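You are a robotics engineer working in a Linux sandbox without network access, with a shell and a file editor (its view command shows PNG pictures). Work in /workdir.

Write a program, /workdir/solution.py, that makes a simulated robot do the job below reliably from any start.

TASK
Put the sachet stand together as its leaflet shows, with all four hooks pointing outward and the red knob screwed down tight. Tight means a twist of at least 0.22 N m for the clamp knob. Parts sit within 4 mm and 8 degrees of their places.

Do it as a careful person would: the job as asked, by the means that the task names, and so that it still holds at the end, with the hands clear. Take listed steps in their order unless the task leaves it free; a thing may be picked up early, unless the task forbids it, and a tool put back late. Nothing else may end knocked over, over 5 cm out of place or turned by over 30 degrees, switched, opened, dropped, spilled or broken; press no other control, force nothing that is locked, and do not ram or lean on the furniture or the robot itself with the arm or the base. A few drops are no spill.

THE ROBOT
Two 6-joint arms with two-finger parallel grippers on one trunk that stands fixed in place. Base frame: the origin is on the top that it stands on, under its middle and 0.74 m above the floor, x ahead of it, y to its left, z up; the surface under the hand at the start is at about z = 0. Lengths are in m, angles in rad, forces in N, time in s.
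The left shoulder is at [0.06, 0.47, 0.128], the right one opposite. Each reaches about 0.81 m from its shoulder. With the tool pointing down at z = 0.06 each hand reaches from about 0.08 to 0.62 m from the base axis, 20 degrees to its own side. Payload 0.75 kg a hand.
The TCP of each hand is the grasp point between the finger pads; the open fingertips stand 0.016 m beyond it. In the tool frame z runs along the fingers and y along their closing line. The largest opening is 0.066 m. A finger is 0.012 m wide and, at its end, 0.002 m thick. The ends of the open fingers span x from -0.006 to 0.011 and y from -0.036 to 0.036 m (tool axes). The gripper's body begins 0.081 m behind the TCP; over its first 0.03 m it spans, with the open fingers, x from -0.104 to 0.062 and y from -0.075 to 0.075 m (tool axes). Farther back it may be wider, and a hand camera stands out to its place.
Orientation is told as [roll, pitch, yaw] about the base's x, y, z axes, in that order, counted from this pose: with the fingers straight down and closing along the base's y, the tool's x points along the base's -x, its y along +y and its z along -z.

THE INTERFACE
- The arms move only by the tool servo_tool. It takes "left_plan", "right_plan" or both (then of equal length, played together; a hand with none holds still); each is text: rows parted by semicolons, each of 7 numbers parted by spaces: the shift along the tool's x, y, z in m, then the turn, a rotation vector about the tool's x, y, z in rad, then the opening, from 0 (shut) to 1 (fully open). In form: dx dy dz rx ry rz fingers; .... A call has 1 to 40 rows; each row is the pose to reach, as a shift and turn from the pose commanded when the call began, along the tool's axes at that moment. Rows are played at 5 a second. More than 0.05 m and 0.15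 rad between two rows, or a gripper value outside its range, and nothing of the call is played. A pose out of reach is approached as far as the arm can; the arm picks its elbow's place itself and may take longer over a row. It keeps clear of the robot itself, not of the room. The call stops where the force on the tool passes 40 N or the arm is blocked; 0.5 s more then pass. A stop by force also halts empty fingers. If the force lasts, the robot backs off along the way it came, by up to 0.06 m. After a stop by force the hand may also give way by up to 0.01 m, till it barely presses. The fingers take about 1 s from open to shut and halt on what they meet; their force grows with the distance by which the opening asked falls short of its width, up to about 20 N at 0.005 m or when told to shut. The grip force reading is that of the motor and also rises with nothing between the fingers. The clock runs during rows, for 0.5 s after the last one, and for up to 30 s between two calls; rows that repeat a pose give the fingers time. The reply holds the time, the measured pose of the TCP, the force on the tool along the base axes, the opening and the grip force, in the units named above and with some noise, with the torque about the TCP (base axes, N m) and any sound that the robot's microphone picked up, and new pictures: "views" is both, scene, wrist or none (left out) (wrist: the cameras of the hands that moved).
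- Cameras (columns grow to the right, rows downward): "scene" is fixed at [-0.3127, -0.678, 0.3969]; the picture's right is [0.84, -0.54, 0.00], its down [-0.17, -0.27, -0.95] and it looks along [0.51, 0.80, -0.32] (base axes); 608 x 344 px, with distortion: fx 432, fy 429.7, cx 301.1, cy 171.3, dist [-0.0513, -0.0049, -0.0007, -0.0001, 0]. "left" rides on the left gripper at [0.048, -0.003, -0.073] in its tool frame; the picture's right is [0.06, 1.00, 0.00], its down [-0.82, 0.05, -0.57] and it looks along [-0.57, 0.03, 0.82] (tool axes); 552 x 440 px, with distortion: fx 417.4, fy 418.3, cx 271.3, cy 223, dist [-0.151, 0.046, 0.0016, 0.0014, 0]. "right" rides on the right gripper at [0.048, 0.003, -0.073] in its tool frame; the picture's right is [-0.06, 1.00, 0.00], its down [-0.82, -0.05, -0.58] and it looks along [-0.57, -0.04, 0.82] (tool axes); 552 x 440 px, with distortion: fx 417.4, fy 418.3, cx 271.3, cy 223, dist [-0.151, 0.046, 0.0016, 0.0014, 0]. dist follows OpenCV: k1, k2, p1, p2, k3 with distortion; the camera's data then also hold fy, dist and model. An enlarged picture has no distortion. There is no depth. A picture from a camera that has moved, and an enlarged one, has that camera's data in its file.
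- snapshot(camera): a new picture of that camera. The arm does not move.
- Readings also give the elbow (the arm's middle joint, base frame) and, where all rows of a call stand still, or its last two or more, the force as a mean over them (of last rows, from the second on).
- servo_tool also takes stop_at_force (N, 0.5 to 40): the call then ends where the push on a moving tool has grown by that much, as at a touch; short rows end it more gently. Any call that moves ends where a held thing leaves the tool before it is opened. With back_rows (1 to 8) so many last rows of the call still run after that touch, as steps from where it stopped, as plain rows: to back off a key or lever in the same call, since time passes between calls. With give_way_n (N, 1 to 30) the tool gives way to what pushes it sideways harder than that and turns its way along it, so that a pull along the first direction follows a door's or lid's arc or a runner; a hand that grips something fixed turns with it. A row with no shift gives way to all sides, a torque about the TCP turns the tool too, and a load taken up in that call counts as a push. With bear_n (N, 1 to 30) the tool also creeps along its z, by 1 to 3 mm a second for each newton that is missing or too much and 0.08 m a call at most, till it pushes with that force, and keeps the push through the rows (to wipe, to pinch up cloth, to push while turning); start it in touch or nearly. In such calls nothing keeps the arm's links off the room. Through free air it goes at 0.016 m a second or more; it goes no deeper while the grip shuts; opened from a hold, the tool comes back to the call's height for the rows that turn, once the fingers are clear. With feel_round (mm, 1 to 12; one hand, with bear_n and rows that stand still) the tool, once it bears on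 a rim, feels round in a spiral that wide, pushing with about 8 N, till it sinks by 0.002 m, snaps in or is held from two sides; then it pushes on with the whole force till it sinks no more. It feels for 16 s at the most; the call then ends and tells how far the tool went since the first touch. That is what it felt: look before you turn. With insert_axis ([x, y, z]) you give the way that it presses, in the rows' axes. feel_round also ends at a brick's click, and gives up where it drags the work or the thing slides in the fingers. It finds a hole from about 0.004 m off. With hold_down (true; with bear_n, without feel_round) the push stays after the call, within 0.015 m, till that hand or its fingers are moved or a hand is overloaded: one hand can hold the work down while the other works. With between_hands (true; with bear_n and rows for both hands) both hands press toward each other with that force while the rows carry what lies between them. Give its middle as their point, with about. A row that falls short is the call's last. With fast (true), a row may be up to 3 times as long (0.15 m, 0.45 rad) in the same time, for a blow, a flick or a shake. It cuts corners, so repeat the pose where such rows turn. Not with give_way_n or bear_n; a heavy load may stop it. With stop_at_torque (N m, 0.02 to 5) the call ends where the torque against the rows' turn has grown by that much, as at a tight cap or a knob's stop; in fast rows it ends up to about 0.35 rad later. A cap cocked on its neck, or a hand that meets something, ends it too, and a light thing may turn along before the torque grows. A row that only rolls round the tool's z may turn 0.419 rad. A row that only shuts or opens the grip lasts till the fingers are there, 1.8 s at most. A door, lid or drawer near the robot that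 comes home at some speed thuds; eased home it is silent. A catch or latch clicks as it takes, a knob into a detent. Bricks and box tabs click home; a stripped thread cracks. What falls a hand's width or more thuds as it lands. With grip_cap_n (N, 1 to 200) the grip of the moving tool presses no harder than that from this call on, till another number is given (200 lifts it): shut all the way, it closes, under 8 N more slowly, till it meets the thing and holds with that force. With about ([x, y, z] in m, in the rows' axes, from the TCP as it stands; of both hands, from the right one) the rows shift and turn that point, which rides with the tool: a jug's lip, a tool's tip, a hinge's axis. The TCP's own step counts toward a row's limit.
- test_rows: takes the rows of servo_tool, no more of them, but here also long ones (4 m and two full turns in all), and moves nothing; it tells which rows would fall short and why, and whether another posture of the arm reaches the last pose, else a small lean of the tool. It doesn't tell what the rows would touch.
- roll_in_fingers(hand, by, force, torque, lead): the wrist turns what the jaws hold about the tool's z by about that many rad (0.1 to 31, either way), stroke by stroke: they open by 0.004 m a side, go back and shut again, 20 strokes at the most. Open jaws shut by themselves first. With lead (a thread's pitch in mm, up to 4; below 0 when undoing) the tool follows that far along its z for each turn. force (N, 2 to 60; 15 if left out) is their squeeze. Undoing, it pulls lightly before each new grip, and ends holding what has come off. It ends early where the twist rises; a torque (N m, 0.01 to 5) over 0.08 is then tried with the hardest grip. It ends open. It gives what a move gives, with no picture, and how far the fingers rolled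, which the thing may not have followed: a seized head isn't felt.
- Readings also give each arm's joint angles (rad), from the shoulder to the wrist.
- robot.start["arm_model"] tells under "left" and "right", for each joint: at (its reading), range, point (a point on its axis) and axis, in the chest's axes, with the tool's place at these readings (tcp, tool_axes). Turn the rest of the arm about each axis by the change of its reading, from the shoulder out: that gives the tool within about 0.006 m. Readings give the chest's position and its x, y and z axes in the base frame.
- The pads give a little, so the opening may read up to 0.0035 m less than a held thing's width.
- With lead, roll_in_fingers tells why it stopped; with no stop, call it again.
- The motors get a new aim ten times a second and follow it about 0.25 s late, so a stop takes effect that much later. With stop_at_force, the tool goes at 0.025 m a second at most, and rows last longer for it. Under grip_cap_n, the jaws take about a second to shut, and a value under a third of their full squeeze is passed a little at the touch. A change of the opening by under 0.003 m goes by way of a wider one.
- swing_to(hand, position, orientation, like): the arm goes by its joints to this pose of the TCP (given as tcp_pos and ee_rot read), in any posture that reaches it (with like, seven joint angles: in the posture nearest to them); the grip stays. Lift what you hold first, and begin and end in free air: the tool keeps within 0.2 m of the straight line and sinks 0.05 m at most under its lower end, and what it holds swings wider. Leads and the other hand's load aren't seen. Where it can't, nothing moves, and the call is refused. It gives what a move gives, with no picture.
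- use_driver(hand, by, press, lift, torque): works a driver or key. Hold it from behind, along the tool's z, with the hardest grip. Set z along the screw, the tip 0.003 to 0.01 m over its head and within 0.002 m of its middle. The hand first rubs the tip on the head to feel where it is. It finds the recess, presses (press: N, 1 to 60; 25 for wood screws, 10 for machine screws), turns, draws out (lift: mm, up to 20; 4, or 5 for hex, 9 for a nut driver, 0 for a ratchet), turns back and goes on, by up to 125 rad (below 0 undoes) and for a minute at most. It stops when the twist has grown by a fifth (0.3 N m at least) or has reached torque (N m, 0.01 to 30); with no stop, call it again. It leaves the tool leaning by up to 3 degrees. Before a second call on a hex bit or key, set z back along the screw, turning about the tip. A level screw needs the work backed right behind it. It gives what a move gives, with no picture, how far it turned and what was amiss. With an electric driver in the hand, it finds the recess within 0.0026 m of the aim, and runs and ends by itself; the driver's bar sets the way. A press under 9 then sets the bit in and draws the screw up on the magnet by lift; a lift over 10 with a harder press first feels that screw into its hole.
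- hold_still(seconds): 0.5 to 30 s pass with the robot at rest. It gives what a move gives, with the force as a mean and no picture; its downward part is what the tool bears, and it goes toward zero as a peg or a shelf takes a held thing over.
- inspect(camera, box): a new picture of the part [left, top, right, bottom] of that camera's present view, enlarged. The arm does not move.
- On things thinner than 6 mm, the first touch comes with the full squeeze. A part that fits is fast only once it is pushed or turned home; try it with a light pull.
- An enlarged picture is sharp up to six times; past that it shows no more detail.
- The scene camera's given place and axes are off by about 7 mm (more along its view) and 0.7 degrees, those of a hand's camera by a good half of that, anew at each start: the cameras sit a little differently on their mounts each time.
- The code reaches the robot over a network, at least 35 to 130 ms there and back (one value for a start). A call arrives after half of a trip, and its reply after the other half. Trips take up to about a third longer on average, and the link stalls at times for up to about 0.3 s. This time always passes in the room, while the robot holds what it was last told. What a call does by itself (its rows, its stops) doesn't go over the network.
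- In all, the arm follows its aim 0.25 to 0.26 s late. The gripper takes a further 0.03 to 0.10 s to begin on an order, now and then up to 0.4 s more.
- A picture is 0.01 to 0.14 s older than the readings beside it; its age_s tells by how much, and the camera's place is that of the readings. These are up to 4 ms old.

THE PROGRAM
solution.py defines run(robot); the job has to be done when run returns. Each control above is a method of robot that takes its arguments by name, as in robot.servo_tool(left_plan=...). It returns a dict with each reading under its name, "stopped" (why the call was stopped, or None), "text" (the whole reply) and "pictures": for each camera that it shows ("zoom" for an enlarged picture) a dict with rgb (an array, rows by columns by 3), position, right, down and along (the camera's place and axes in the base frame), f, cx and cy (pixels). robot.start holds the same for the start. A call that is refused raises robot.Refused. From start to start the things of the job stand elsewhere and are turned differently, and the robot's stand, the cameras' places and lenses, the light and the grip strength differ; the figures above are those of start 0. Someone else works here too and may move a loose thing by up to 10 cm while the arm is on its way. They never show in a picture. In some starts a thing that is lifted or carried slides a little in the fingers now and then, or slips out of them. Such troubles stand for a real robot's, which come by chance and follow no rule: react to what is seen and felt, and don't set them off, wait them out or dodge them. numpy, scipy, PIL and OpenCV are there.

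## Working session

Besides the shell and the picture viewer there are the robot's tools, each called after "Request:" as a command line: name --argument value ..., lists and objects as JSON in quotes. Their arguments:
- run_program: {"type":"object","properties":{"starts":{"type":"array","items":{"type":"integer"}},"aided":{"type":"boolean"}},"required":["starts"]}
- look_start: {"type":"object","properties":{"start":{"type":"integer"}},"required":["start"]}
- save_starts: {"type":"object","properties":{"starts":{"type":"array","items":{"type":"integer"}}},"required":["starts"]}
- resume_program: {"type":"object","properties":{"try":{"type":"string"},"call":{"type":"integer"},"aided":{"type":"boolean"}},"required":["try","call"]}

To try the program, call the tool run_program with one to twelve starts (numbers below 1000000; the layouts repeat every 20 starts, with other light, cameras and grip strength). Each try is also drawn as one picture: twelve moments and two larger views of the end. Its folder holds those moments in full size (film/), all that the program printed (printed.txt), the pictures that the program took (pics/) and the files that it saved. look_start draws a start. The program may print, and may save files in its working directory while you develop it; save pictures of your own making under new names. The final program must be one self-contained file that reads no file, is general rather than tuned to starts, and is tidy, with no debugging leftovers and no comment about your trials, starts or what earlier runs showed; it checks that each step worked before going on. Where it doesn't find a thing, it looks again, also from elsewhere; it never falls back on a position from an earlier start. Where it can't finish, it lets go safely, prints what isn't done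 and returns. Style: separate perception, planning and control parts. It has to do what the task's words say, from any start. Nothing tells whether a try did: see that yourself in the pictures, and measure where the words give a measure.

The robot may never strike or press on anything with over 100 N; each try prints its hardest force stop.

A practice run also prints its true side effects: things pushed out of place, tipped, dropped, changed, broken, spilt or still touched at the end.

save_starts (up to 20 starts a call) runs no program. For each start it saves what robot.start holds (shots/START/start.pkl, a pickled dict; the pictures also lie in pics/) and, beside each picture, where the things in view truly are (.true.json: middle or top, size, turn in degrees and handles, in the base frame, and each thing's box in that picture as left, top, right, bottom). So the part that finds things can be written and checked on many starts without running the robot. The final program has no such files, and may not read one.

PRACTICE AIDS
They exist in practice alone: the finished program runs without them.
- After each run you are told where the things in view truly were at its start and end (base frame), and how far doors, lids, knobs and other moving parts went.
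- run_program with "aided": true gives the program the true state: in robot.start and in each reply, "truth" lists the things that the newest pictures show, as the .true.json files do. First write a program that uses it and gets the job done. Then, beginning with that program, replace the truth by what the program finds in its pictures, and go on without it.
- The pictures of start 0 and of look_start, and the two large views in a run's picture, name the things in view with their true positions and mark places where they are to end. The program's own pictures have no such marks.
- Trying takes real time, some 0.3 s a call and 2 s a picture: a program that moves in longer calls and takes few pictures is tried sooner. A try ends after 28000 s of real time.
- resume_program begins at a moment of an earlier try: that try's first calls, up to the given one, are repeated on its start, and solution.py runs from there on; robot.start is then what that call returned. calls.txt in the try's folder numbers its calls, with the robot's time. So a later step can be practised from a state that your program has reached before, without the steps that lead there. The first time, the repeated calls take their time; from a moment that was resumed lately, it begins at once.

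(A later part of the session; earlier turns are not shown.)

```bash
cd /workdir && cat src/45_eyes.py
```

```text
# ======================================================================================
# Perception: finding the things
# ======================================================================================

WORK_AREA = ((-0.09, 0.52), (-0.42, 0.43))
FLAT = spread((30, 30, 0.2), (0.1, 0.1, 10))
RESTING = spread((20, 20, 2.5), (6, 6, 20))
RANDOM = np.random.default_rng(0)
CONVINCING, SURE = 0.55, 0.72  # shares of an outline that lie on edges


def grid(xs, ys, step):
    return [np.array([x, y, 0]) for x in np.arange(*xs, step) for y in np.arange(*ys, step)]


def slide(view, body, reach, blockers=(), step=5.0, coarse=2):
    """Shift a body on its level, by up to reach in m, to where a view shows it best; returns the score."""
    outline = view.outline(body, blockers, step)
    if len(outline.points) < 8:
        return 0.0
    middle = apply(body.frame, outline.points.mean(0))
    pixels, score = best_shift([outline], reach * view.scale(middle), coarse)
    body.frame = shift(view.on_level(view.pixels(middle) + pixels, middle[2])[0] - middle) @ body.frame
    return score * np.sqrt(len(outline.points))


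def aim_camera(view, bodies, reach, rolls=(0,), coarse=2):
    """Turn a camera, by up to reach in pixels, to where its picture shows the bodies best."""
    start, tries = view.camera.frame, []
    for roll in rolls:
        view.camera.frame = start @ turn(Z, roll * DEG)
        pixels, score = best_shift([view.outline(body, bodies, 3 + coarse) for body in bodies], reach, coarse)
        tries.append((score, view.camera.frame @ aligning(np.r_[pixels / view.focal, 1], Z)))
    view.camera.frame = max(tries, key=lambda found: found[0])[1]


def evidence(outlines):
    """Samples that lie on an edge, less half of those that do not."""
    return sum(1.5 * outline.hits() - 0.5 * outline.weight.sum() for outline in outlines)


def best_fit(part, frames, views, blockers, sigma=RESTING):
    """Fit a part from each of some poses, leave it at the one that the views bear out best and return its outlines."""
    tries = []
    for frame in frames:
        part.frame = frame
        showing = [view for view in views if view.shows(apply(frame, part.shape.probes[::7]), border=0).any()]
        outlines = fit([(view, part) for view in showing], [Tie(part, sigma)], blockers, (6, 4, 3, 2), 4)
        tries.append((evidence(outlines), support(outlines), part.frame))
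    _, share, part.frame = max(tries, key=lambda found: found[0])
    return share


def likeliest(part, frames, view, reach, blockers, count=4, step=5.0):
    """The poses, out of many and after sliding them, that agree best with a view."""
    tries = []
    for part.frame in frames:
        tries.append((slide(view, part, reach, blockers, step, 3), part.frame))
    return [frame for _, frame in sorted(tries, key=lambda found: -found[0])[:count]]


def patches(view, paint):
    """Middles and areas, in pixels, of the patches of a paint."""
    mask = (view.tint[..., paint - 1] > 0.6).astype(np.uint8) & view.unscreened()
    _, _, stats, middles = cv2.connectedComponentsWithStats(cv2.morphologyEx(mask, cv2.MORPH_OPEN, np.ones((3, 3))))
    return zip(middles[1:], stats[1:, cv2.CC_STAT_AREA])


def leads(world, kind, views):
    """Where to search for a kind of thing, best first: a view, places in it and how far around each."""
    if kind.paint == PLAIN:
        places = np.array(grid(*WORK_AREA, 0.06))
        found = [(view, places[view.shows(places + 0.02 * Z, world.things(), 0)], 0.036) for view in views]
        return sorted(found, key=lambda lead: -len(lead[1]) * lead[0].scale(world.foot.centre) ** 2)
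    found = []
    for view in views:
        for middle, area in patches(view, kind.paint):
            place = view.on_level(middle, 0.045 if kind is KNOB else 0.02)[0]
            inside = all(low < number < high for number, (low, high) in zip(place, WORK_AREA))
            if inside and 80 < area / (view.scale(place) * MM) ** 2 < 2500:
                found.append((area, (view, [place], 0.03)))
    return [lead for _, lead in sorted(found, key=lambda lead: -lead[0])]


def search(world, part, new_views, views, least=CONVINCING):
    """Find a loose part anywhere in some of the views; its pose is None if all of them do not bear a find out."""
    kind, part.frame = part.kind, None
    blockers = world.things()
    known = [Body(body.shape, body.frame, 2 * MM) for body in world.things(world.board)]
    yaws = [turn(Z, yaw) for yaw in np.arange(0, kind.period, 6.5 * MM / kind.shape.radius)]
    best = least, None
    for view, places, reach in leads(world, kind, new_views):
        if kind.paint != PLAIN and not view.shows(view.on_level(view.pixels(places), 0.0), known, 0)[0]:
            continue
        frames = [shift(*place[:2], world.level(place)) @ yaw @ stance
                  for place in places for yaw in yaws for stance in kind.stances]
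        frames = likeliest(part, frames, view, reach, blockers, 3)
        frames += likeliest(part, [world.rested(kind, frame) for frame in frames], view, 0.015, blockers)
        share = best_fit(part, frames, views, blockers)
        if share > 0.35:
            share = best_fit(part, [part.frame, world.rested(kind, part.frame)], views, blockers)
        log("search", kind.name, round(share, 2), tw(part.frame))  #D
        if share > best[0] and all(distance(part.frame, body.frame) > 0.01 for body in blockers):
            best = share, part.frame
        part.frame = None
        if best[0] > SURE:
            break
    part.frame = best[1]
    return part.frame is not None


def refit(ties, views, blockers, tries=10):
    """Fit the ties' subjects, which move along with the first, from several nearby poses; returns the outlines."""
    bodies, lead, found = [tie.subject for tie in ties], ties[0], []
    start = [body.frame for body in bodies]
    for k in range(tries):
        change = np.linalg.solve(lead.axes, RANDOM.normal(0, lead.sigma)) * (k > 1)
        for body, frame in zip(bodies, start):
            body.frame = start[0] @ frame_of(change) @ inv(start[0]) @ frame
        if k:
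            outlines = [views[0].outline(body, blockers) for body in bodies]
            nearest = max(outlines, key=lambda outline: len(outline.points)).body
            across = np.r_[best_shift(outlines, 36)[0], 0] / views[0].scale(nearest.centre)
            for body in bodies:
                body.frame = shift(views[0].camera.frame[:3, :3] @ across) @ body.frame
        outlines = fit(list(itertools.product(views, bodies)), ties, blockers, (10, 6, 3, 2))
        found.append((evidence(outlines), outlines, [body.frame for body in bodies]))
        _, outlines, frames = max(found, key=lambda result: result[0])
        for body, frame in zip(bodies, frames):
            body.frame = frame
        if k and support(outlines) > 0.75:
            break
    return outlines


def find_furniture(world, view):
    """First, rough places of the foot, the board and the leaflet."""
    rough = spread((30, 30, 8), (0.7, 0.7, 5))
    for part in (world.foot, world.board, world.leaflet):
        height = 0.0 if part is world.leaflet else BOARD_HEIGHT
        places = np.array(grid((0.1, 0.46), (-0.2, 0.21), 0.05))
        if part is world.leaflet:
            places = np.array(grid((0.25, 0.36), (-0.1, 0.11), 0.05)) + world.board.frame[:3, 3] * (1, 1, 0)
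        frames = [shift(place + height * Z) for place in places]
        blockers = world.things()
        share = best_fit(part, likeliest(part, frames, view, 0.04, blockers, step=7), [view], blockers, rough)
        part.frame = shift(*part.frame[:2, 3], height) @ turn(Z, heading(part.frame[:, 0]))
        log(part.kind.name, round(share, 2), tw(part.frame))  #D
    world.post.frame = world.board.frame @ POST_HOLDER


class Calibration:
    """Pictures of the board, from which the joints' offsets and the cameras' true places are worked out."""

    def __init__(self, world, scene_camera):
        self.world = world
        self.views, self.finger_sights = [], []
        self.ties = [Tie(scene_camera, spread(8, 0.7))]
        for hand in world.hands:
            self.ties += [OffsetTie(hand), Tie(hand.mount, spread(4, 0.35))]

    def add_fingers(self, hand, picture):
        """A camera's mount shows in where it sees its own fingertips."""
        view, tips = View(picture, hand.mount), Body(fingertip_outline(hand.opening), np.eye(4))
        tie, tries = Tie(hand.mount, spread(4, 0.35)), []
        for depth in np.arange(-14, 15, 4) * MM:
            hand.mount.frame = tie.frame @ shift(depth * Z)
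            pixels, score = best_shift([view.outline(tips, step=3)], 40)
            tries.append((score, hand.mount.frame @ shift(*-pixels / view.scale(FINGERTIP), 0)))
        hand.mount.frame = max(tries, key=lambda found: found[0])[1]
        outlines = fit([(view, tips)], [tie], step=3)
        log("fingers", hand.side, round(support(outlines), 2), tw(inv(tie.frame) @ hand.mount.frame))  #D
        self.finger_sights.append((view, tips))

    def add(self, view, hand=None):
        """Lay a view on the landmarks and work all out anew; a view that does not show them is left out."""
        world = self.world
        loose = [world.board, world.foot, world.post, world.leaflet]
        landmarks = [TRUNK_BASE, *loose]
        ties = self.ties + ([ArmTie(view.camera, hand, spread(0.4, 0.06))] if hand else [])
        before = [(subject, copy.copy(vars(subject))) for subject in [tie.subject for tie in ties] + loose]
        if hand:
            aim_camera(view, landmarks, 70, (-3, 0, 3), 4)
        sights = [(seen, body) for seen in [view, *self.views] for body in landmarks] + self.finger_sights
        standing = [Tie(part, FLAT) for part in loose] + [Tie(world.post, spread(0.7, 3), world.board, POST_HOLDER)]
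        outlines = fit(sights, ties + standing, world.things(), (12, 7, 4, 2, 2), 7)
        log("view", hand and hand.side, [round(support([o]), 2) for o in outlines[:5]], round(support(outlines[:4]), 2))  #D
        if hand and support(outlines[:len(landmarks)]) < 0.45:
            for subject, state in before:
                vars(subject).update(state)
            return False
        self.views.append(view)
        self.ties = ties
        return True


IN_HAND = spread((2.5, 0.7, 2.5), (3, 5, 2))
SLID = spread((7, 1, 7), (15, 25, 8))
SEATED = 1.8 * MM  # the most that a part may seem to stand above its seat
SHIFTED = spread((4, 4, 1.5), (3, 3, 6))
PLAY = {POST: spread((0.3, 0.3, 0.6), (1, 1, 2)), HUB: spread(0.4, (1, 1, 3)), KNOB: spread((0.5, 0.5, 2), (1, 1, 90)),
        HOOK: spread(0.4, (2, 2, 3))}


class Eyes:
    """Takes pictures and brings the world up to date with them."""

    def __init__(self, robot, world):
        self.robot, self.world = robot, world
        self.lenses = robot.start["pictures"]
        self.scene_camera = Body(None, camera_frame(self.lenses["scene"]))

    def steady(self):
        reply = self.robot.hold_still(seconds=0.5)
        for hand in self.world.hands:
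            hand.read(reply)

    def view(self, hand=None, around=None, radius=0.075):
        """A new view from a hand, else from the scene camera; enlarged around a point, or None if that is out of sight."""
        name = hand.side if hand else "scene"
        camera = Body(None, hand.tool @ hand.mount.frame if hand else self.scene_camera.frame)
        screens = [body for other in self.world.hands if other is not hand for body in other.bodies()]
        riders = [body for body in hand.bodies() if body.shape not in (HOUSING, CAMERA_CASE)] if hand else []
        if around is None:
            return View(self.robot.snapshot(camera=name)["pictures"][name], camera, screens, riders)
        wide = View(self.lenses[name], camera, screens, riders)
        if not wide.shows(around + 0.4 * radius * np.r_[np.eye(3), -np.eye(3)], self.world.things()[:2], 8).any():
            return None
        half = min(radius * wide.scale(around) / wide.size[1], 0.49) * wide.size
        middle = np.clip(wide.pixels(around)[0], half, wide.size - half)
        picture = self.robot.inspect(camera=name, box=np.r_[middle - half, middle + half].astype(int).tolist())["pictures"]["zoom"]
        nominal = hand.nominal_tool(hand.q) @ hand.nominal_mount if hand else camera_frame(self.lenses[name])
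        camera.frame = camera.frame @ pose(nominal[:3, :3].T @ camera_frame(picture)[:3, :3])
        return View(picture, camera, screens, riders)

    def side_views(self, hand, point, radius=0.075):
        """Enlarged views of a point from the other hand and from the scene camera."""
        views = [self.view(self.world.other(hand), point, radius), self.view(None, point, radius)]
        return [view for view in views if view]

    def stand_ties(self):
        foot, *others = self.world.stand()
        upright = shift(*foot.frame[:2, 3], BOARD_HEIGHT) @ turn(Z, heading(foot.frame[:, 0]))
        return [Tie(foot, spread((4, 4, 1.2), (0.5, 0.5, 5)), frame=upright),
                *(Tie(part, PLAY[part.kind], part.parent, part.seat) for part in others)]

    def grip_tie(self, hand, sigma=IN_HAND):
        pads = apply(inv(hand.grip), FINGERTIP - 4 * MM * Z)
        return Tie(hand.load, sigma, Body(None, hand.tool), hand.grip, pads)

    def follow_part(self, part, view):
        """Correct the pose of a loose part that should be about where it was."""
        before = part.frame
        share = support(refit([Tie(part, SHIFTED)], [view], self.world.things()))
        log("follow", part.kind.name, round(share, 2), tw(inv(before) @ part.frame))  #D
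        shot([view], [part], self.world.things(), "follow")  #D
        if share < CONVINCING:
            search(self.world, part, [view], [view], SURE)
        if share < CONVINCING or distance(before, part.frame) > 0.015:
            raise Setback(f"the {part.kind.name} is not where it was")

    def follow_load(self, hand, view):
        """Measure how a hand holds its load, which may have slid; tells whether the view shows it."""
        best = CONVINCING, hand.grip
        for sigma, tries in ((IN_HAND, 12), (SLID, 50)):
            share = support(refit([self.grip_tie(hand, sigma)], [view], self.world.things(), tries))
            log("load", hand.load.kind.name, round(share, 2), tw(inv(hand.tool) @ hand.load.frame @ inv(hand.grip)))  #D
            shot([view], [hand.load], self.world.things(), "load")  #D
            if share > best[0]:
                best = share, inv(hand.tool) @ hand.load.frame
            hand.load.frame = hand.tool @ best[1]
            if best[0] > CONVINCING:
                hand.grip = best[1]
                return True
        return False

    def fit_together(self, ties, main, others):
        """Fit the ties' subjects in one view that sets the axes and in others whose cameras may be a little off."""
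        bodies, blockers = [tie.subject for tie in ties], self.world.things()
        views, camera_ties = [main], []
        for view in others:
            tie = Tie(view.camera, spread(2, 0.25))
            aim_camera(view, bodies, 0.008 * view.scale(bodies[-1].centre))
            share = support(fit([(view, body) for body in bodies], [tie], blockers))
            log("   side view", round(share, 2), tw(inv(tie.frame) @ view.camera.frame))  #D
            if share > 0.35:
                views.append(view)
                camera_ties.append(tie)
        outlines = fit(list(itertools.product(views, bodies)), ties + camera_ties, blockers, (8, 5, 3, 2, 2), 4)
        shot([main, *others], bodies, blockers, "together")  #D
        log("together", {body.kind.name: round(float(support([o for o in outlines if o.body is body])), 2) for body in bodies})  #D
        return views, outlines

    def follow_stand(self, view):
        """Correct the stand's pose from one view; returns its ties."""
        ties = self.stand_ties()
        before = self.world.foot.frame  #D
        share = support(refit(ties, [view], self.world.things(), 4))
        log("stand", round(share, 2), tw(inv(before) @ self.world.foot.frame))  #D
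        return ties

    def line_up(self, hand, point):
        """Measure a hand's load and the stand against each other; tells whether the load was seen."""
        self.steady()
        main, others = self.view(hand), self.side_views(hand, point)
        ties = self.follow_stand(main)
        self.follow_load(hand, main)
        _, outlines = self.fit_together([*ties, self.grip_tie(hand)], main, others)
        hand.grip = inv(hand.tool) @ hand.load.frame
        return support([outline for outline in outlines if outline.body is hand.load]) > 0.4

    def stand_views(self, hand, part):
        """Views of a part's place from all cameras, laid on the stand."""
        self.steady()
        radius = max(0.075, 1.4 * part.shape.radius)
        main = self.view(hand, part.centre, radius) or self.view(hand)
        return self.fit_together(self.follow_stand(main), main, self.side_views(hand, part.centre, radius))[0]

    def sits(self, hand, part, parent, entry):
        """Tells whether a part is down in its seat; its pose is None if it is not seen there at all."""
        part.frame = parent.frame @ part.seat
        views = self.stand_views(hand, part)
        frames = [parent.frame @ part.seat @ shift(height * Z) for height in np.arange(0, entry + 2 * MM, 3 * MM)]
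        share = best_fit(part, frames, views, self.world.things(), PLAY[part.kind] + spread(1, 1))
        miss = twist_of(inv(parent.frame @ part.seat) @ part.frame)
        log("sits", part.kind.name, round(share, 2), tw(frame_of(miss)))  #D
        shot(views, [part], self.world.things(), "sits")  #D
        if share < 0.5:
            part.frame = None
        return share >= 0.5 and miss[2] < SEATED and np.hypot(*miss[:2]) < 2.5 * MM and np.hypot(*miss[3:5]) < 6 * DEG

    def knob_gap(self, hand):
        """Measure how far the knob stands above the hub."""
        knob, hub = self.world.knob, self.world.hub
        seen = inv(hub.frame) @ knob.frame
        knob.seat = shift(seen[2, 3] * Z) @ turn(Z, heading(seen[:, 0]))
        knob.frame, knob.parent = hub.frame @ knob.seat, None
        views = self.stand_views(hand, knob)
        frames = [hub.frame @ knob.seat @ shift(drop * Z) @ turn(Z, yaw * DEG) for drop in (0, -MM) for yaw in (0, 15, 30)]
        share = best_fit(knob, frames, views, self.world.things(), PLAY[KNOB])
        log("knob gap", round(share, 2), tw(inv(hub.frame @ shift(HUB_HALF * Z)) @ knob.frame))  #D
        shot(views, [knob], self.world.things(), "gap")  #D
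        if share < 0.4 and not self.world.knob_tight:
            knob.frame = None
            raise Setback("the knob is not seen on the stud")
        seen = inv(hub.frame) @ knob.frame
        knob.seat, knob.parent = shift(seen[2, 3] * Z) @ turn(Z, heading(seen[:, 0])), hub
        return seen[2, 3] - HUB_HALF
```

```bash
cd /workdir && cat src/50_planning.py
```

```text
# ======================================================================================
# Planning: grasps and seats
# ======================================================================================


class Grasp:
    """The tool's pose in a part's axes. The pads meet the part at point, depth from their ends; all in mm."""

    def __init__(self, point, approach, closing, width, cost=0.0, fitting=True, depth=4.0, spare=7.0):
        axes = np.c_[np.cross(closing, approach), closing, approach]
        self.frame = pose(axes, np.multiply(point, MM)) @ shift(depth * MM * Z - FINGERTIP)
        self.width, self.opening = width * MM, (width + 2 * spare) * MM
        self.cost, self.fitting = cost, fitting  # only a fitting grasp serves to build the part in

    def grips(self, opening):
        return max(self.width - 5 * MM, 0.6 * MM) < opening < self.width + 4 * MM


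def leaning(approach, towards, degrees):
    """An approach whose tail is tipped towards a direction."""
    return approach * np.cos(degrees * DEG) - towards * np.sin(degrees * DEG)


def post_grasps():
    for quarter, lean, height in itertools.product(QUARTERS, (0, 20, -20, 40, -40, 65, -65, 90, -90), (116, 50)):
        side, closing = quarter[:3, 0], quarter[:3, 1]
        if height > 100 or abs(lean) > 30:
            yield Grasp((0, 0, height), leaning(-Z, side, lean), closing, 16, abs(lean - 10) / 100, height > 100,
                        8 - abs(lean) / 25, 9)


def hub_grasps():
    for quarter, lean, sign in itertools.product(QUARTERS, (0, 15, 30, 45, 70), (1, -1)):
        arm, closing = quarter[:3, 0], quarter[:3, 1]
        yield Grasp(30 * arm, leaning(-Z, arm, lean), sign * closing, 24, lean / 100, depth=4 - lean / 20)


def knob_grasps():
    for yaw in (np.arange(8) + 0.5) * 45 * DEG:
        side, closing = turn(Z, yaw)[:3, :2].T
        yield Grasp(37 * Z - FINGERTIP[0] / MM * side, -Z, closing, 34.3, depth=7, spare=9)
        for lean in (25, -25, 50, -50, 90, -90):
            yield Grasp(37 * Z, leaning(-Z, side, lean), closing, 34.3, 0.5, False, 5)
        for lean in (0, 25, -25, 50, -50, 90, -90):
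            yield Grasp(12 * Z, leaning(Z, side, lean), closing, 21.6, abs(lean) / 200, False, 6)


def hook_grasps():
    for sign in (1, -1):
        for lean in (-30, 0, 15, 30, 45):
            yield Grasp((0, 0, 11), leaning(-Z, X, lean), sign * Y, 14, 0.3 * (sign < 0), depth=5, spare=5)
        for roll, lean, x in itertools.product((0, 65, -65, 90, -90, 180), (-25, 0, 20, 40), (22, 62)):
            top, closing = turn(X, roll * DEG)[:3, 2], turn(X, roll * DEG)[:3, 1]
            if x > 50 or lean >= 0:
                cost = 0.3 + (sign > 0) * (x < 50) + 0.5 * (abs(roll) == 65) + abs(lean) / 100
                yield Grasp((x, 0, 9), leaning(-top, X, lean), sign * closing, 2.8, cost, x < 50, 3.5 - abs(lean) / 25)


class Joint:
    """How a kind of part is built in: its poses on its parent, and the way there in its own axes."""

    def __init__(self, grasps, seats, entry, tip=0.0, aside=0.0):
        self.grasps, self.seats = list(grasps), seats
        self.entry = entry  # height over the seat at which the part first meets its parent
        self.tip = tip * Z  # the point that leads the way
        self.hover = np.array([aside, 0, entry + 0.012])
        self.start = np.array([aside / 10, 0, entry + 0.0025])


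JOINTS = {
    POST: Joint(post_grasps(), [shift(SOCKET_FLOOR * Z) @ quarter for quarter in QUARTERS], SOCKET_TOP - SOCKET_FLOOR),
    HUB: Joint(hub_grasps(), [shift((POST_SHOULDER + HUB_HALF) * Z) @ quarter for quarter in QUARTERS],
               POST_LENGTH - POST_SHOULDER, -HUB_HALF),
    KNOB: Joint(knob_grasps(), [shift((HUB_HALF + THREAD_LENGTH) * Z) @ quarter for quarter in QUARTERS[::2]],
                POST_LENGTH - POST_SHOULDER - 2 * HUB_HALF - THREAD_LENGTH),
    HOOK: Joint(hook_grasps(), [quarter @ shift(SLOT_RADIUS, 0, HUB_HALF) for quarter in QUARTERS],
                TAB_LENGTH, -TAB_LENGTH, 0.008),
}


# ======================================================================================
# Planning: who takes what, and by which way
# ======================================================================================

STAND_OFF = 0.06  # from where a hand looks at a thing before it takes it
LIFT = 0.035 * Z
TRANSIT_ROOM = 0.018
HANDOVER_COST, RELAY_COST = 4.0, 6.0


def apart(a, b, room):
    room += a.margin + b.margin
    for one, other in ((a, b), (b, a)):
        into = inv(other.frame) @ one.frame
        centre = apply(into, one.shape.centre)
        solids = [solid for solid in other.shape.solids if solid.gap(centre) < one.shape.radius + room]
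        if not solids:
            return True
        points = apply(into, one.shape.probes)
        if any(solid.gap(points).min() < room for solid in solids):
            return False
    return True


def touched(bodies, others, room=0.0):
    """Yield those of the others that come nearer than room to one of the bodies."""
    if others:
        (here, sizes), (there, other_sizes) = (
            (np.array([body.centre for body in group]), np.array([body.shape.radius + body.margin for body in group]))
            for group in (bodies, others))
        near = np.linalg.norm(there[:, None] - here, axis=2) < other_sizes[:, None] + sizes + room
        for other, row in zip(others, near):
            if any(close and not apart(body, other, room) for body, close in zip(bodies, row)):
                yield other


def clear(bodies, others, room=0.0):
    return next(touched(bodies, others, room), None) is None


def cheapest(choices):
    """The entry of least cost, which comes first in each; None if all cost infinitely much."""
    return min((choice for choice in choices if choice[0] < np.inf), key=lambda choice: choice[0], default=None)


def by_cost(costs):
    return sorted(costs.items(), key=lambda item: item[1])


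def random_frames(count, low, high, rotation_vectors):
    frames = np.tile(IDENTITY, (count, 1, 1))
    frames[:, :3, :3], frames[:, :3, 3] = rotations(rotation_vectors), RANDOM.uniform(low, high, (count, 3))
    return frames


class Planner:
    """A way is a hand with a grasp."""

    def __init__(self, world):
        self.world = world
        self.doubts = {}  # what is added to the cost of ways that have failed

    def doubt(self, hand, grasp):
        self.doubts[hand, grasp] = self.doubts.get((hand, grasp), 0) + 0.7

    def obstacles(self, *without):
        return [TABLE, *self.world.things(*without)]

    @staticmethod
    def approaches(hand, tools, lift):
        """Postures at each of some poses, halfway back, at the stand-off and lifted, and the cost of each four."""
        nearby = np.stack([tools, tools @ shift(-STAND_OFF / 2 * Z), tools @ shift(-STAND_OFF * Z), shift(lift) @ tools], 1)
        postures, costs = hand.postures(nearby, np.array([4, 14, 16, 10]) * DEG)
        smooth = np.abs(postures - postures[:, :1]).max((1, 2)) < 1.0
        return postures, np.where(smooth, costs @ (0.6, 0.1, 0.1, 0.2), np.inf)

    def hindrance(self, hand, postures, opening, things, maybe=(), slack=0.0):
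        """Cost of the things near an approach, and which of the things that may be there are in its way."""
        blockers = set()
        for k, q in enumerate(postures):
            bodies = hand.bodies(q, FULL_OPENING if k == 2 else opening)
            for group, room in ((bodies[:2], -1.5 * MM - slack), (bodies[2:], -slack)):
                if not clear(group, things, room):
                    return np.inf, blockers
                blockers.update(touched(group, [thing for thing in maybe if thing not in blockers], room))
        bodies = hand.bodies(postures[0], opening)
        upright = [thing for thing in things if thing not in (TABLE, self.world.board)]
        return 0.6 * (not clear(bodies[:2], upright, 1 * MM)) + 0.4 * (not clear(bodies[2:], things, 6 * MM)), blockers

    def ways(self, grasps, frame, lift, things, maybe=()):
        """The ways of holding a part at a pose, each with its cost and its blockers."""
        found = {}
        for hand in self.world.hands:
            tools = frame @ np.array([grasp.frame for grasp in grasps])
            for grasp, postures, cost in zip(grasps, *self.approaches(hand, tools, lift)):
                if cost < np.inf:
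                    more, blockers = self.hindrance(hand, postures, grasp.opening, things, maybe)
                    if more < np.inf:
                        found[hand, grasp] = cost + more + grasp.cost + self.doubts.get((hand, grasp), 0), blockers
        return found

    def starts(self, part, things, maybe=()):
        return self.ways(JOINTS[part.kind].grasps, part.frame, LIFT, things, maybe)

    def finishes(self, kind, goal, things, maybe=()):
        joint = JOINTS[kind]
        return self.ways([grasp for grasp in joint.grasps if grasp.fitting], goal, goal[:3, :3] @ joint.hover, things, maybe)

    def final_costs(self, part, goals):
        """For each way that can take a part to one of the goals, what that costs."""
        costs = {}
        for goal in goals:
            for way, (cost, _) in self.finishes(part.kind, goal, self.obstacles(part)).items():
                costs[way] = min(cost, costs.get(way, np.inf))
        return costs

    @functools.lru_cache(maxsize=None)
    def compatible(self, giving, taking):
        """Whether a hand can come to one grasp while the other hand is at another, and whether that one can leave."""
        gripper = self.world.hands[0].gripper
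        return all(clear(gripper(moving.frame @ shift(-back * Z), moving.opening), gripper(still.frame, still.width), 1 * MM)
                   for moving, still in ((taking, giving), (giving, taking)) for back in (0, STAND_OFF / 2, STAND_OFF))

    def onward(self, way, finishes):
        """Cost of getting a part that is held in a way to its seat: straight, through the other hand or by the table."""
        best = min(finishes.get(way, np.inf), RELAY_COST + min(finishes.values(), default=np.inf))
        for (hand, grasp), cost in by_cost(finishes):
            if cost + HANDOVER_COST >= best:
                break
            if hand is not way[0] and self.compatible(way[1], grasp):
                return cost + HANDOVER_COST
        return best

    def next_pick(self, parts, goals):
        """The part to take next, the way and the index of its goal, so that the parts after it stay within reach."""
        things = self.obstacles(*parts)
        seated = [Body(parts[0].shape, goal) for goal in goals]
        maybe = [*parts, *seated] if len(parts) > 1 else []
        ways = {part: self.starts(part, things, [other for other in maybe if other is not part]) for part in parts}
        for body in seated:
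            ways[body] = self.finishes(parts[0].kind, body.frame, things, [other for other in maybe if other is not body])

        @functools.lru_cache(maxsize=None)
        def rest(loose, free):
            if not loose:
                return 0.0,
            present, choices = loose | set(seated) - free, []
            for part, body in itertools.product(sorted(loose, key=parts.index), sorted(free, key=seated.index)):
                starts, finishes = ({way: cost for way, (cost, blockers) in ways[end].items()
                                     if not blockers & present - {part}} for end in (part, body))
                best = cheapest((cost + self.onward(way, finishes), way) for way, cost in by_cost(starts)[:25])
                if best:
                    later = rest(loose - {part}, free - {body})
                    choices.append((1.05 * best[0] + (later[0] if later else 50 * len(loose)), part, best[1], seated.index(body)))
            return cheapest(choices)

        choice = rest(frozenset(parts), frozenset(seated))
        if not choice:
            raise Setback(f"no hand can take the {parts[0].kind.name} to its place")
        log("plan", round(choice[0], 1), choice[1].kind.name, choice[2][0].side, gname(choice[2][1]), "goal", choice[3])  #D
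        return choice[1:]

    def placing(self, hand, goals):
        """Index of the goal that suits a hand's present hold best, or None if it suits none."""
        hover, things = JOINTS[hand.load.kind].hover, self.obstacles(hand.load)
        choices = []
        for k, goal in enumerate(goals if hand.grasp.fitting else []):
            (postures,), (cost,) = self.approaches(hand, (goal @ inv(hand.grip))[None], goal[:3, :3] @ hover)
            if cost < np.inf:
                choices.append((cost + self.hindrance(hand, postures, hand.grasp.opening, things, slack=2.5 * MM)[0], k))
        best = cheapest(choices)

    def screwing(self):
        """The way that suits best for turning the knob where it is."""
        knob = self.world.knob
        best = cheapest((cost, way) for way, (cost, _) in self.finishes(KNOB, knob.frame, self.obstacles(knob)).items())
        if not best:
            raise Setback("no hand can reach the knob")
        return best[1]

    def meeting(self, giver, finishes):
        """The taker's grasp and the giver's pose for passing a part from hand to hand, or None."""
        taker, part, count = self.world.other(giver), giver.load, 8000
        tools = random_frames(count, (0.14, -0.22, 0.15), (0.4, 0.22, 0.38), Rotation.random(count, RANDOM).as_rotvec())
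        giving, giving_costs = self.approaches(giver, tools, 0 * Z)
        things = self.obstacles(part)
        for (hand, grasp), _ in by_cost(finishes):
            if hand is taker and self.compatible(giver.grasp, grasp):
                taking, costs = self.approaches(taker, tools @ giver.grip @ grasp.frame, 0 * Z)
                costs += giving_costs + 4 * tools[:, 2, 3]
                for k in np.argsort(costs)[:min(60, np.isfinite(costs).sum())]:
                    near, far = ([giver.bodies(giving[k, i]), taker.bodies(taking[k, i], FULL_OPENING)] for i in (0, 2))
                    if (clear(near[0][2:], near[1][2:], 0.012) and clear(near[0], far[1]) and clear(near[1][2:], far[0])
                            and clear([Body(part.shape, tools[k] @ giver.grip), *sum(near + far, [])], things, 0.025)):
                        return grasp, tools[k]
        return None

    def resting_place(self, hand, finishes):
        """Where to set a load down so that it can be taken up again in one of the finishing ways, or just safely."""
        part, world, count = hand.load, self.world, 3000
        things = self.obstacles(part)
        stances = RANDOM.integers(len(part.kind.stances), size=count)
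        frames = random_frames(count, (0.08, -0.3, 0), (0.45, 0.3, 0), RANDOM.uniform(-np.pi, np.pi, (count, 1)) * Z)
        frames[:, 2, 3] = world.level(frames[:, :3, 3])
        frames = frames @ np.array(part.kind.stances)[stances]
        putting, costs = self.approaches(hand, frames @ inv(hand.grip), LIFT)
        costs += part.kind.wobbles[stances]
        frames, putting, costs = (column[np.isfinite(costs)] for column in (frames, putting, costs))
        onward = {way: self.onward(way, finishes) for way in itertools.product(world.hands, JOINTS[part.kind].grasps)}
        choices = [(cost + 50, k, None, None) for k, cost in enumerate(costs)]
        for (taker, grasp), later in by_cost(onward):
            if later < RELAY_COST + min(finishes.values(), default=0):
                taking, more = self.approaches(taker, frames @ grasp.frame, LIFT)
                more += costs + later + grasp.cost + self.doubts.get((taker, grasp), 0)
                choices += [(more[k], k, (taker, taking[k], grasp.opening), grasp) for k in np.flatnonzero(np.isfinite(more))]

        @functools.lru_cache(maxsize=None)
        def fits(k):
            body = Body(part.shape, frames[k])
            around = np.concatenate([apply(body.frame, part.shape.points) + 0.012 * side for side in (X, -X, Y, -Y)])
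            levels = np.r_[world.level(around), world.level(body.centre)]
            return (np.ptp(levels) == 0 and clear([body], things[1:3] + things[4:], 0.02)
                    and clear([body.moved(shift(0.005 * Z))], [world.board])
                    and self.hindrance(hand, putting[k], hand.grasp.opening, things, slack=1.5 * MM)[0] < 0.5)

        for _, k, taking, _ in sorted(choices, key=lambda choice: choice[0]):
            if fits(k) and (not taking or self.hindrance(*taking, things)[0] < 0.5):
                return frames[k]
        raise Setback(f"there is no place to put the {part.kind.name} down")

    def route(self, hand, goal):
        """Postures that take an arm, with its load, to a goal posture without touching anything."""
        start = hand.q
        obstacles = self.obstacles(hand.load) + self.world.other(hand).bodies()
        ends = [hand.tool_at(start), hand.tool_at(goal)]

        def free(q):
            tool = hand.tool_at(q)
            way = min(distance(tool, end) + 0.1 * np.linalg.norm(tool[:3, :3] - end[:3, :3]) for end in ends)
            load = [Body(hand.load.shape, tool @ hand.grip)] if hand.load else []
            return way < 5 * MM or clear(hand.bodies(q) + load, obstacles, min(TRANSIT_ROOM, 0.25 * way - 4 * MM))

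        def passable(a, b):
            count = int(np.abs(b - a) @ (0.6, 0.6, 0.5, 0.25, 0.25, 0.12) / 0.015) + 2
            return all(free(a + (b - a) * share) for share in RANDOM.permutation(np.linspace(0, 1, count)))

        def raised(q, angle):
            return np.clip(q - np.array([0, angle, 0, 0, 0, 0]), LOWEST, HIGHEST)

        def detours():
            for angle in (0.15, 0.3, 0.55):
                yield from ([raised(start, angle)], [raised(goal, angle)], [raised(start, angle), raised(goal, angle)])
            for _ in range(300):
                yield [np.clip(raised(q, RANDOM.uniform(0, 0.7)) + RANDOM.normal(0, 0.25, 6), LOWEST, HIGHEST)
                       for q in (start, goal)]

        for vias in itertools.chain([[]], detours()):
            corners = [start, *vias, goal]
            if all(map(free, vias)) and all(passable(a, b) for a, b in zip(corners, corners[1:])):
                return corners[1:]
        raise Setback(f"the {hand.side} arm finds no free way")
```

```bash
cd /workdir && cat src/70_control.py; cat dev/mock.py dev/wrap.py dev/lib.py
```

```text
# ======================================================================================
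# Control
# ======================================================================================

LAGS = np.array([[2, 34, 15, 2, 3, 2], [-2, 4, 0, -2, -3, -3]]) * 1e-3  # reading less aim: going down, going up
LAG_DOUBT = np.array([6, 22, 22, 8, 10, 8]) * 1e-3
ROW_SHIFT, ROW_TURN, ROW_ROLL = 0.042, 0.135, 0.4
ROWS_PER_CALL = 40


class Arm:
    """Drives one hand. Friction makes each joint trail its aim, so the aims lead by lags learnt on the way."""

    def __init__(self, robot, hand, hands):
        self.robot, self.hand, self.hands = robot, hand, hands
        self.aim = None  # commanded joint angles, while they are known
        self.opening = FULL_OPENING
        self.lags = LAGS.copy()
        self.way_out = None  # while the hand is close to things, the pose to which it has to go straight back

    def call(self, control, **arguments):
        try:
            reply = getattr(self.robot, control)(**arguments)
        except self.robot.Refused as refusal:
            self.aim = None
            raise Setback(f"the {self.hand.side} arm refused a move: {refusal}") from refusal
        for hand in self.hands:
            hand.read(reply)
        return reply

    def take_aim(self):
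        """Rows count from the commanded pose, so command a known one where the arm stands."""
        aim = self.hand.q - self.lags.mean(0)
        tool = self.hand.nominal_tool(aim)
        self.call("swing_to", hand=self.hand.side, position=tool[:3, 3].tolist(), like=np.insert(aim, 2, 0).tolist(),
                  orientation=Rotation.from_matrix(tool[:3, :3] @ DOWN).as_euler("xyz").tolist())
        self.aim = aim

    def present_aim(self):
        if self.aim is None:
            self.take_aim()
        return self.aim

    def play(self, aims, **options):
        for first in range(0, len(aims), ROWS_PER_CALL):
            batch = aims[first:first + ROWS_PER_CALL]
            back = inv(self.hand.nominal_tool(self.present_aim()))
            rows = [(*twist_of(back @ self.hand.nominal_tool(aim)), self.opening / FULL_OPENING) for aim in batch]
            plan = "; ".join(" ".join(f"{number:.6f}" for number in row) for row in rows)
            reply = self.call("servo_tool", **{f"{self.hand.side}_plan": plan}, views="none", **options)
            self.aim = batch[-1]
            if reply["stopped"] or "reach" in reply["text"] or np.abs(self.hand.q - self.aim).max() > 0.25:
                log(reply["text"])  #D
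                self.aim = None
                raise Setback(f"the {self.hand.side} arm stopped: {reply['stopped'] or 'it fell short'}")

    def paced(self, corners, speed):
        """Aims for the rows along a line through joint angles, easing in and out."""
        line = np.vstack([np.linspace(a, b, 12) for a, b in zip(corners, corners[1:])])
        tools = [self.hand.nominal_tool(q) for q in line]
        moves = np.array([twist_of(inv(a) @ b) for a, b in zip(tools, tools[1:])])
        rows = np.maximum(np.linalg.norm(moves[:, :3], axis=1) / ROW_SHIFT, np.linalg.norm(moves[:, 3:], axis=1) / ROW_TURN)
        gone = np.r_[0, np.cumsum(rows / speed + 1e-9)]
        for count in itertools.count(1):
            pace = np.minimum(np.minimum(np.arange(1, count + 1) * 0.45, np.arange(count, 0, -1) * 0.35), 1)
            if pace.sum() >= gone[-1]:
                times = np.cumsum(pace) * gone[-1] / pace.sum()
                return list(np.transpose([np.interp(times, gone, angles) for angles in line.T]))

    def learn_lags(self, rising, joints):
        seen = np.clip(self.hand.q - self.aim, LAGS[rising, range(6)] - LAG_DOUBT, LAGS[rising, range(6)] + LAG_DOUBT)
        self.lags[rising, range(6)] += 0.75 * joints * (seen - self.lags[rising, range(6)])

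    def travel(self, postures, speed=1.0, free=True):
        """Go through postures; free says that nothing is touched on the way."""
        corners, last = [self.present_aim()], self.hand.q
        lag = last - self.aim
        for q in postures:
            rising, moving = (q > last).astype(int), np.abs(q - last) > 0.002
            lag = np.where(moving, self.lags[rising, range(6)], lag)
            corners.append(q - lag)
            last = q
        self.play(self.paced(corners, speed))
        if free:
            self.learn_lags(rising, moving)

    def glide(self, tool, speed=0.5, free=True):
        """Take the tool to a pose along a straight line."""
        count = int(distance(self.hand.tool, tool) / 0.025) + 1
        postures = self.hand.joints([blend(self.hand.tool, tool, (k + 1) / count) for k in range(count)])
        if (np.minimum(postures - LOWEST, HIGHEST - postures) < -0.1).any():
            raise Setback(f"the {self.hand.side} arm cannot reach that far")
        self.travel(postures, speed, free)

    def leave(self):
        tool, self.way_out = self.way_out, None
        if tool is not None:
            self.glide(tool, 0.3)

    def roll(self, angle):
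        """Turn the last joint alone."""
        end = self.present_aim() + np.eye(6)[5] * self.hand.signs[5] * angle
        self.play(np.linspace(self.aim, end, int(abs(angle) / ROW_ROLL) + 2)[1:])

    def error(self, tool, point):
        """What is missing to a pose: the shift of a point, given in the tool's axes, and the turn; in the base's axes."""
        return np.r_[apply(tool, point) - apply(self.hand.tool, point), twist_of(tool @ inv(self.hand.tool))[3:]]

    def nudge(self, tool, point):
        """One small step towards a pose, by as few joints as may be and minding the point more than the turn."""
        weights = np.array([1, 1, 0.6, 0.06, 0.06, 0.06])
        slopes = self.hand.jacobian(self.hand.q, apply(self.hand.tool, point)) * weights[:, None]
        damping = np.diag([0.03, 0.04, 0.04, 0.03, 0.02, 0.01]) ** 2
        step = np.linalg.solve(slopes.T @ slopes + damping, slopes.T @ (self.error(tool, point) * weights))
        rising, moving = (step > 0).astype(int), np.abs(step) * np.linalg.norm(slopes, axis=0) > 0.12 * MM
        aim = np.where(moving, self.hand.q + step - self.lags[rising, range(6)], self.present_aim())
        self.play(self.paced([self.aim, np.maximum(aim, LOWEST - 0.05)], 0.15))
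        self.learn_lags(rising, moving)

    def settle(self, tool, point=FINGERTIP, within=(0.7, 1.2), tries=4):
        """Bring the tool to a nearby pose, to within so many mm sideways and in height."""
        tool = self.hand.eased(tool, point)
        for _ in range(tries):
            error = self.error(tool, point)
            if (np.hypot(*error[:2]) < within[0] * MM and abs(error[2]) < within[1] * MM
                    and np.linalg.norm(error[3:]) < 0.8 * DEG):
                break
            self.nudge(tool, point)
        log("   settled", self.hand.side, (self.error(tool, point) * 1e3).round(1))  #D

    def set_fingers(self, opening):
        self.opening = float(np.clip(opening, 0, FULL_OPENING))
        self.play([self.present_aim()] * 2)
# kinematic dry run of the whole job from truth; perception and servo are ideal
exec(open('/workdir/dev/lib.py').read())
CEN={'hook':(41.5,0,3.5),'knob':(0,0,23.5),'post':(0,0,82.5),'foot':(0,0,24),'hub':(0,0,0),'board':(0,0,8),'leaflet':(0,0,133)}
def truth_world(w,s,rng):
    things=json.load(open(f'/workdir/shots/{s%20}/pics/000_scene.true.json'))['things']
    for p in w.parts:
        t=next((t for t in things if p.kind.name in t['name']),None)
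        if t is None: print('no truth',p.kind.name); continue
        things.remove(t); yaw=t['yaw']+(90 if p.kind in(BOARD,FOOT,POST,LEAFLET) else 0); R=turn(Z,yaw*DEG)
        if p.kind is KNOB and t['tilt']>90: R=R@turn(X,np.pi)
        if p.kind is HOOK: R=R@(turn(X,rng.choice([-1,1])*np.pi/2) if t['tilt']>45 else turn(Y,t['tilt']*DEG))
        p.frame=shift(t['centre'])@R@shift(-np.array(CEN[p.kind.name])*MM)
        if p.kind is BOARD: p.frame[2,3]=.009
        if p.kind is HUB or p.kind is HOOK and t['tilt']>5: p.frame=w.rested(p.kind,p.frame)
OUT=[]; V=os.environ.get('V')
def log(*a):
    if V: print(*a)
    if a[0]=='plan': OUT.append('| %s %s %s'%(a[2],a[3][0].upper(),a[1]))
    if a[0]=='pass on': OUT.append('>hand' if a[2] else '>table')
    if a[0]=='SETBACK': OUT.append('!!'+str(a[1]))
def play(s,aims,**o):
    s.aim=aims[-1]; s.hand.follow(s.hand.nominal_tool(s.aim)); s.hand.twist=.4; s.hand.opening=s.opening; ROWS[0]+=len(aims)+3
    assert (np.abs(aims)[:,[0,3,5]]<3.05).all(),aims
ROWS=[0]; LAGS*=0; Arm.play=play; Arm.take_aim=lambda s:setattr(s,'aim',s.hand.q); Grasp.grips=lambda s,o:True
Eyes.steady=lambda s:None; Eyes.view=lambda s,*a:None; Eyes.follow_part=lambda *a:None; Eyes.follow_load=lambda *a:True; Eyes.line_up=lambda *a:True
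def sits(s,hand,part,parent,entry): part.frame=parent.frame@part.seat; return True
def gap(s,hand): k=s.world.knob; k.seat=shift(HUB_HALF*Z); k.frame=s.world.hub.frame@k.seat; return 0
Eyes.sits=sits; Eyes.knob_gap=gap
class R:
    def __init__(s,n): s.start=pickle.load(open(f'/workdir/shots/{n%20}/start.pkl','rb'))
def mock(s,alter=None):
    OUT.clear(); ROWS[0]=0; t=time.time(); job=Job(R(s)); truth_world(job.world,s,np.random.default_rng(s))
    if alter: alter(job.world)
    job.survey=lambda:[job.park(h) for h in job.world.hands]; job.find=lambda p:None
    try: job.assemble()
    except Impasse as e: OUT.append('IMPASSE')
    print(s,' '.join(OUT[:24]),job.world.undone() or '','cpu %.0f motion %.0f'%(time.time()-t,ROWS[0]/5),flush=True); return job
MOST_STEPS=26
if __name__=='__main__':
    for s in map(int,sys.argv[1:]): mock(s)

# ---- development wrapper (not part of the final program)
import pickle as _pickle, time as _time, traceback as _tb
np.set_printoptions(precision=3, suppress=True, linewidth=200, legacy="1.25")
_T = [0.0, 0, 0]
_LOG = open("log.txt", "w")
def log(*a): print("[%3d %5.1f]" % (_T[1], _T[0]), *a, flush=True, file=_LOG)
def gname(g): return '[%d,%d,%d|%.1f,%.1f,%.1f|x%+.1f]'%(*(apply(g.frame,FINGERTIP)*1e3).round(),*g.frame[:3,2],g.frame[0,0])
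def tw(T): t = twist_of(T); return np.r_[t[:3] * 1e3, t[3:] / DEG].round(1)
def shot(views, bodies, blockers, label):
    ims = []
    for view in views:
        im = view.rgb.copy()
        for b in bodies:
            if b.frame is None: continue
            o = view.outline(b, blockers, 5).match(2)
            if not len(o.pixels): continue
            for p, t, e in zip(o.pixels, o.trust, np.abs(o.misfit()[0])):
                c = (0, 255, 0) if t > .5 and e < 1.2 else (0, 200, 255) if t > .3 and e < 2 else (255, 0, 255)
                cv2.circle(im, tuple((p * 8).astype(int)), 7, c, -1, cv2.LINE_AA, 3)
        im = cv2.resize(im, None, fx=440 / max(im.shape[0], 440), fy=440 / max(im.shape[0], 440), interpolation=cv2.INTER_AREA)[:, :608]
        ims.append(np.pad(im, ((0, 440 - im.shape[0]), (0, 0 if len(views) < 5 else 608 - im.shape[1]), (0, 0))))
    if len(ims) > 4:
        ims += [ims[0] * 0] * (-len(ims) % 4); im = np.vstack([np.hstack(ims[k:k + 4]) for k in range(0, len(ims), 4)])
    else: im = np.hstack(ims)
    _T[2] += 1
    cv2.imwrite("s%03d_%02d_%s.jpg" % (_T[1], _T[2], label), im[..., ::-1], [1, 92])
class _Recorder:
    def __init__(s, robot, start):
        s._r = robot; s.start = start; s.Refused = robot.Refused; s.calls = [("start", {}, s.slim(start))]; s.last = start
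    def slim(s, rep):
        rep = dict(rep)
        if rep.get("pictures"):
            rep["pictures"] = {k: {**p, "rgb": cv2.imencode(".png", p["rgb"], [16, 1])[1].tobytes()} for k, p in rep["pictures"].items()}
        return rep
    def __getattr__(s, name):
        def call(**kw):
            _T[1] += 1
            try: rep = getattr(s._r, name)(**kw)
            except s.Refused as e:
                s.calls.append((name, kw, str(e))); raise
            s.calls.append((name, kw, s.slim(rep))); _T[0] = rep.get("time_s", _T[0]); s.last = rep
            return rep
        return call
_SKIP = ("shape", "kind")
def _pack(job, v):
    w = job.world
    for k, p in enumerate(w.parts):
        if v is p: return ("part#", k)
    for k, h in enumerate(w.hands):
        if v is h: return ("hand#", k)
    if isinstance(v, Grasp): return ("grasp#", vars(v))
    if isinstance(v, Offsets): return ("offsets#", v.angles)
    if isinstance(v, Body): return ("body#", v.frame)
    return v
def _unpack(job, v):
    if isinstance(v, tuple) and isinstance(v[0], str) and v[0].endswith("#"):
        if v[0] == "part#": return job.world.parts[v[1]]
        if v[0] == "hand#": return job.world.hands[v[1]]
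        if v[0] == "body#": return Body(None, v[1])
        if v[0] == "offsets#": o = Offsets(); o.angles = v[1]; return o
        g = Grasp.__new__(Grasp); vars(g).update(v[1]); return g
    return v
def _objects(job): return [job, job.eyes, *job.world.parts, *job.world.hands, *job.arms.values()]
def checkpoint(job, name=""):
    state = [{k: _pack(job, v) for k, v in vars(o).items() if k not in ("shape", "kind", "robot", "world", "eyes", "planner", "arms", "hands", "lenses")} for o in _objects(job)]
    _pickle.dump((state, _T[1]), open("ck%03d.pkl" % _T[1], "wb")); log("CHECKPOINT", name)
def restore(job):
    if not globals().get("RESUME"): return False
    state, _T[1] = _pickle.load(open("/workdir/runs/%s/ck%03d.pkl" % RESUME, "rb"))
    for o, d in zip(_objects(job), state): vars(o).update({k: _unpack(job, v) for k, v in d.items()})
    return True
_run = run
def run(robot):
    start = robot.start
    if globals().get("RESUME"):
        start = _pickle.load(open("/workdir/runs/%s/calls.pkl" % RESUME[0], "rb"))[0][2]
        start["pictures"] = {k: {**p, "rgb": cv2.imdecode(np.frombuffer(p["rgb"], np.uint8), 1)} for k, p in start["pictures"].items()}
    rec = _Recorder(robot, start); t = _time.process_time()
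    try: _run(rec)
    except Exception:
        log(_tb.format_exc()); print(_tb.format_exc()[-300:])
    finally:
        log("cpu %.0f s, pictures %d" % (_time.process_time() - t, sum(len(c[2].get("pictures") or ()) for c in rec.calls if isinstance(c[2], dict))))
        _pickle.dump(rec.calls, open("calls.pkl", "wb"))
import glob,pickle,sys,os,json,time
os.environ.setdefault('OPENBLAS_NUM_THREADS','1')
for _f in sorted(glob.glob('/workdir/src/[0-9]*.py')): exec(compile(open(_f).read(),_f,'exec'))
np.set_printoptions(precision=3,suppress=True,linewidth=190)
from PIL import Image
def log(*a): print(*a)
campose=camera_frame
def draw(view,bodies,blockers=(),scale=1,reach=2,label='',screens=False):
    im=cv2.resize(view.rgb,None,fx=scale,fy=scale,interpolation=cv2.INTER_CUBIC)
    if screens:
        m=cv2.resize(view.unscreened(),None,fx=scale,fy=scale,interpolation=0); im[m==0]=im[m==0]*.7+np.array([0,0,76])
    for b in bodies:
        if b.frame is None: continue
        o=Outline(view,b,[*view.screens,*blockers],4).match(reach)
        if not len(o.pixels): continue
        e=np.abs(o.misfit()[0])
        for p,t,ee in zip(o.pixels,o.trust,e):
            c=(0,255,0) if t>.5 and ee<1 else (0,200,255) if t>.3 and ee<2 else (255,0,255)
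            cv2.circle(im,tuple((((p+.5)*scale-.5)*8).astype(int)),8 if scale>1 else 6,c,-1,cv2.LINE_AA,3)
    cv2.putText(im,label,(4,14),0,.5,(255,0,255),1,cv2.LINE_AA)
    return im
def sheet(ims,out='/workdir/tmp/a.png',cols=3,scale=1):
    if scale!=1: ims=[cv2.resize(i,None,fx=scale,fy=scale,interpolation=cv2.INTER_AREA) for i in ims]
    h=max(i.shape[0] for i in ims);w=max(i.shape[1] for i in ims);cols=min(cols,len(ims))
    W=np.zeros((h*((len(ims)+cols-1)//cols),w*cols,3),np.uint8)
    for k,i in enumerate(ims): W[k//cols*h:k//cols*h+i.shape[0],k%cols*w:k%cols*w+i.shape[1]]=i
    Image.fromarray(W).save(out)
def gname(g): return '[%d,%d,%d|%.1f,%.1f,%.1f|x%+.1f]'%(*(apply(g.frame,FINGERTIP)*1e3).round(),*g.frame[:3,2],g.frame[0,0])
def tw(T): t=twist_of(T); return np.r_[t[:3]*1e3,t[3:]/DEG].round(1)
def fat(rep):
    if isinstance(rep,dict) and rep.get('pictures'):
        rep=dict(rep); rep['pictures']={k:{**p,'rgb':cv2.imdecode(np.frombuffer(p['rgb'],np.uint8),1)} for k,p in rep['pictures'].items()}
    return rep
def calls_of(run): return pickle.load(open(run+'/calls.pkl','rb'))
def shot(*a): pass
def checkpoint(*a): pass
```

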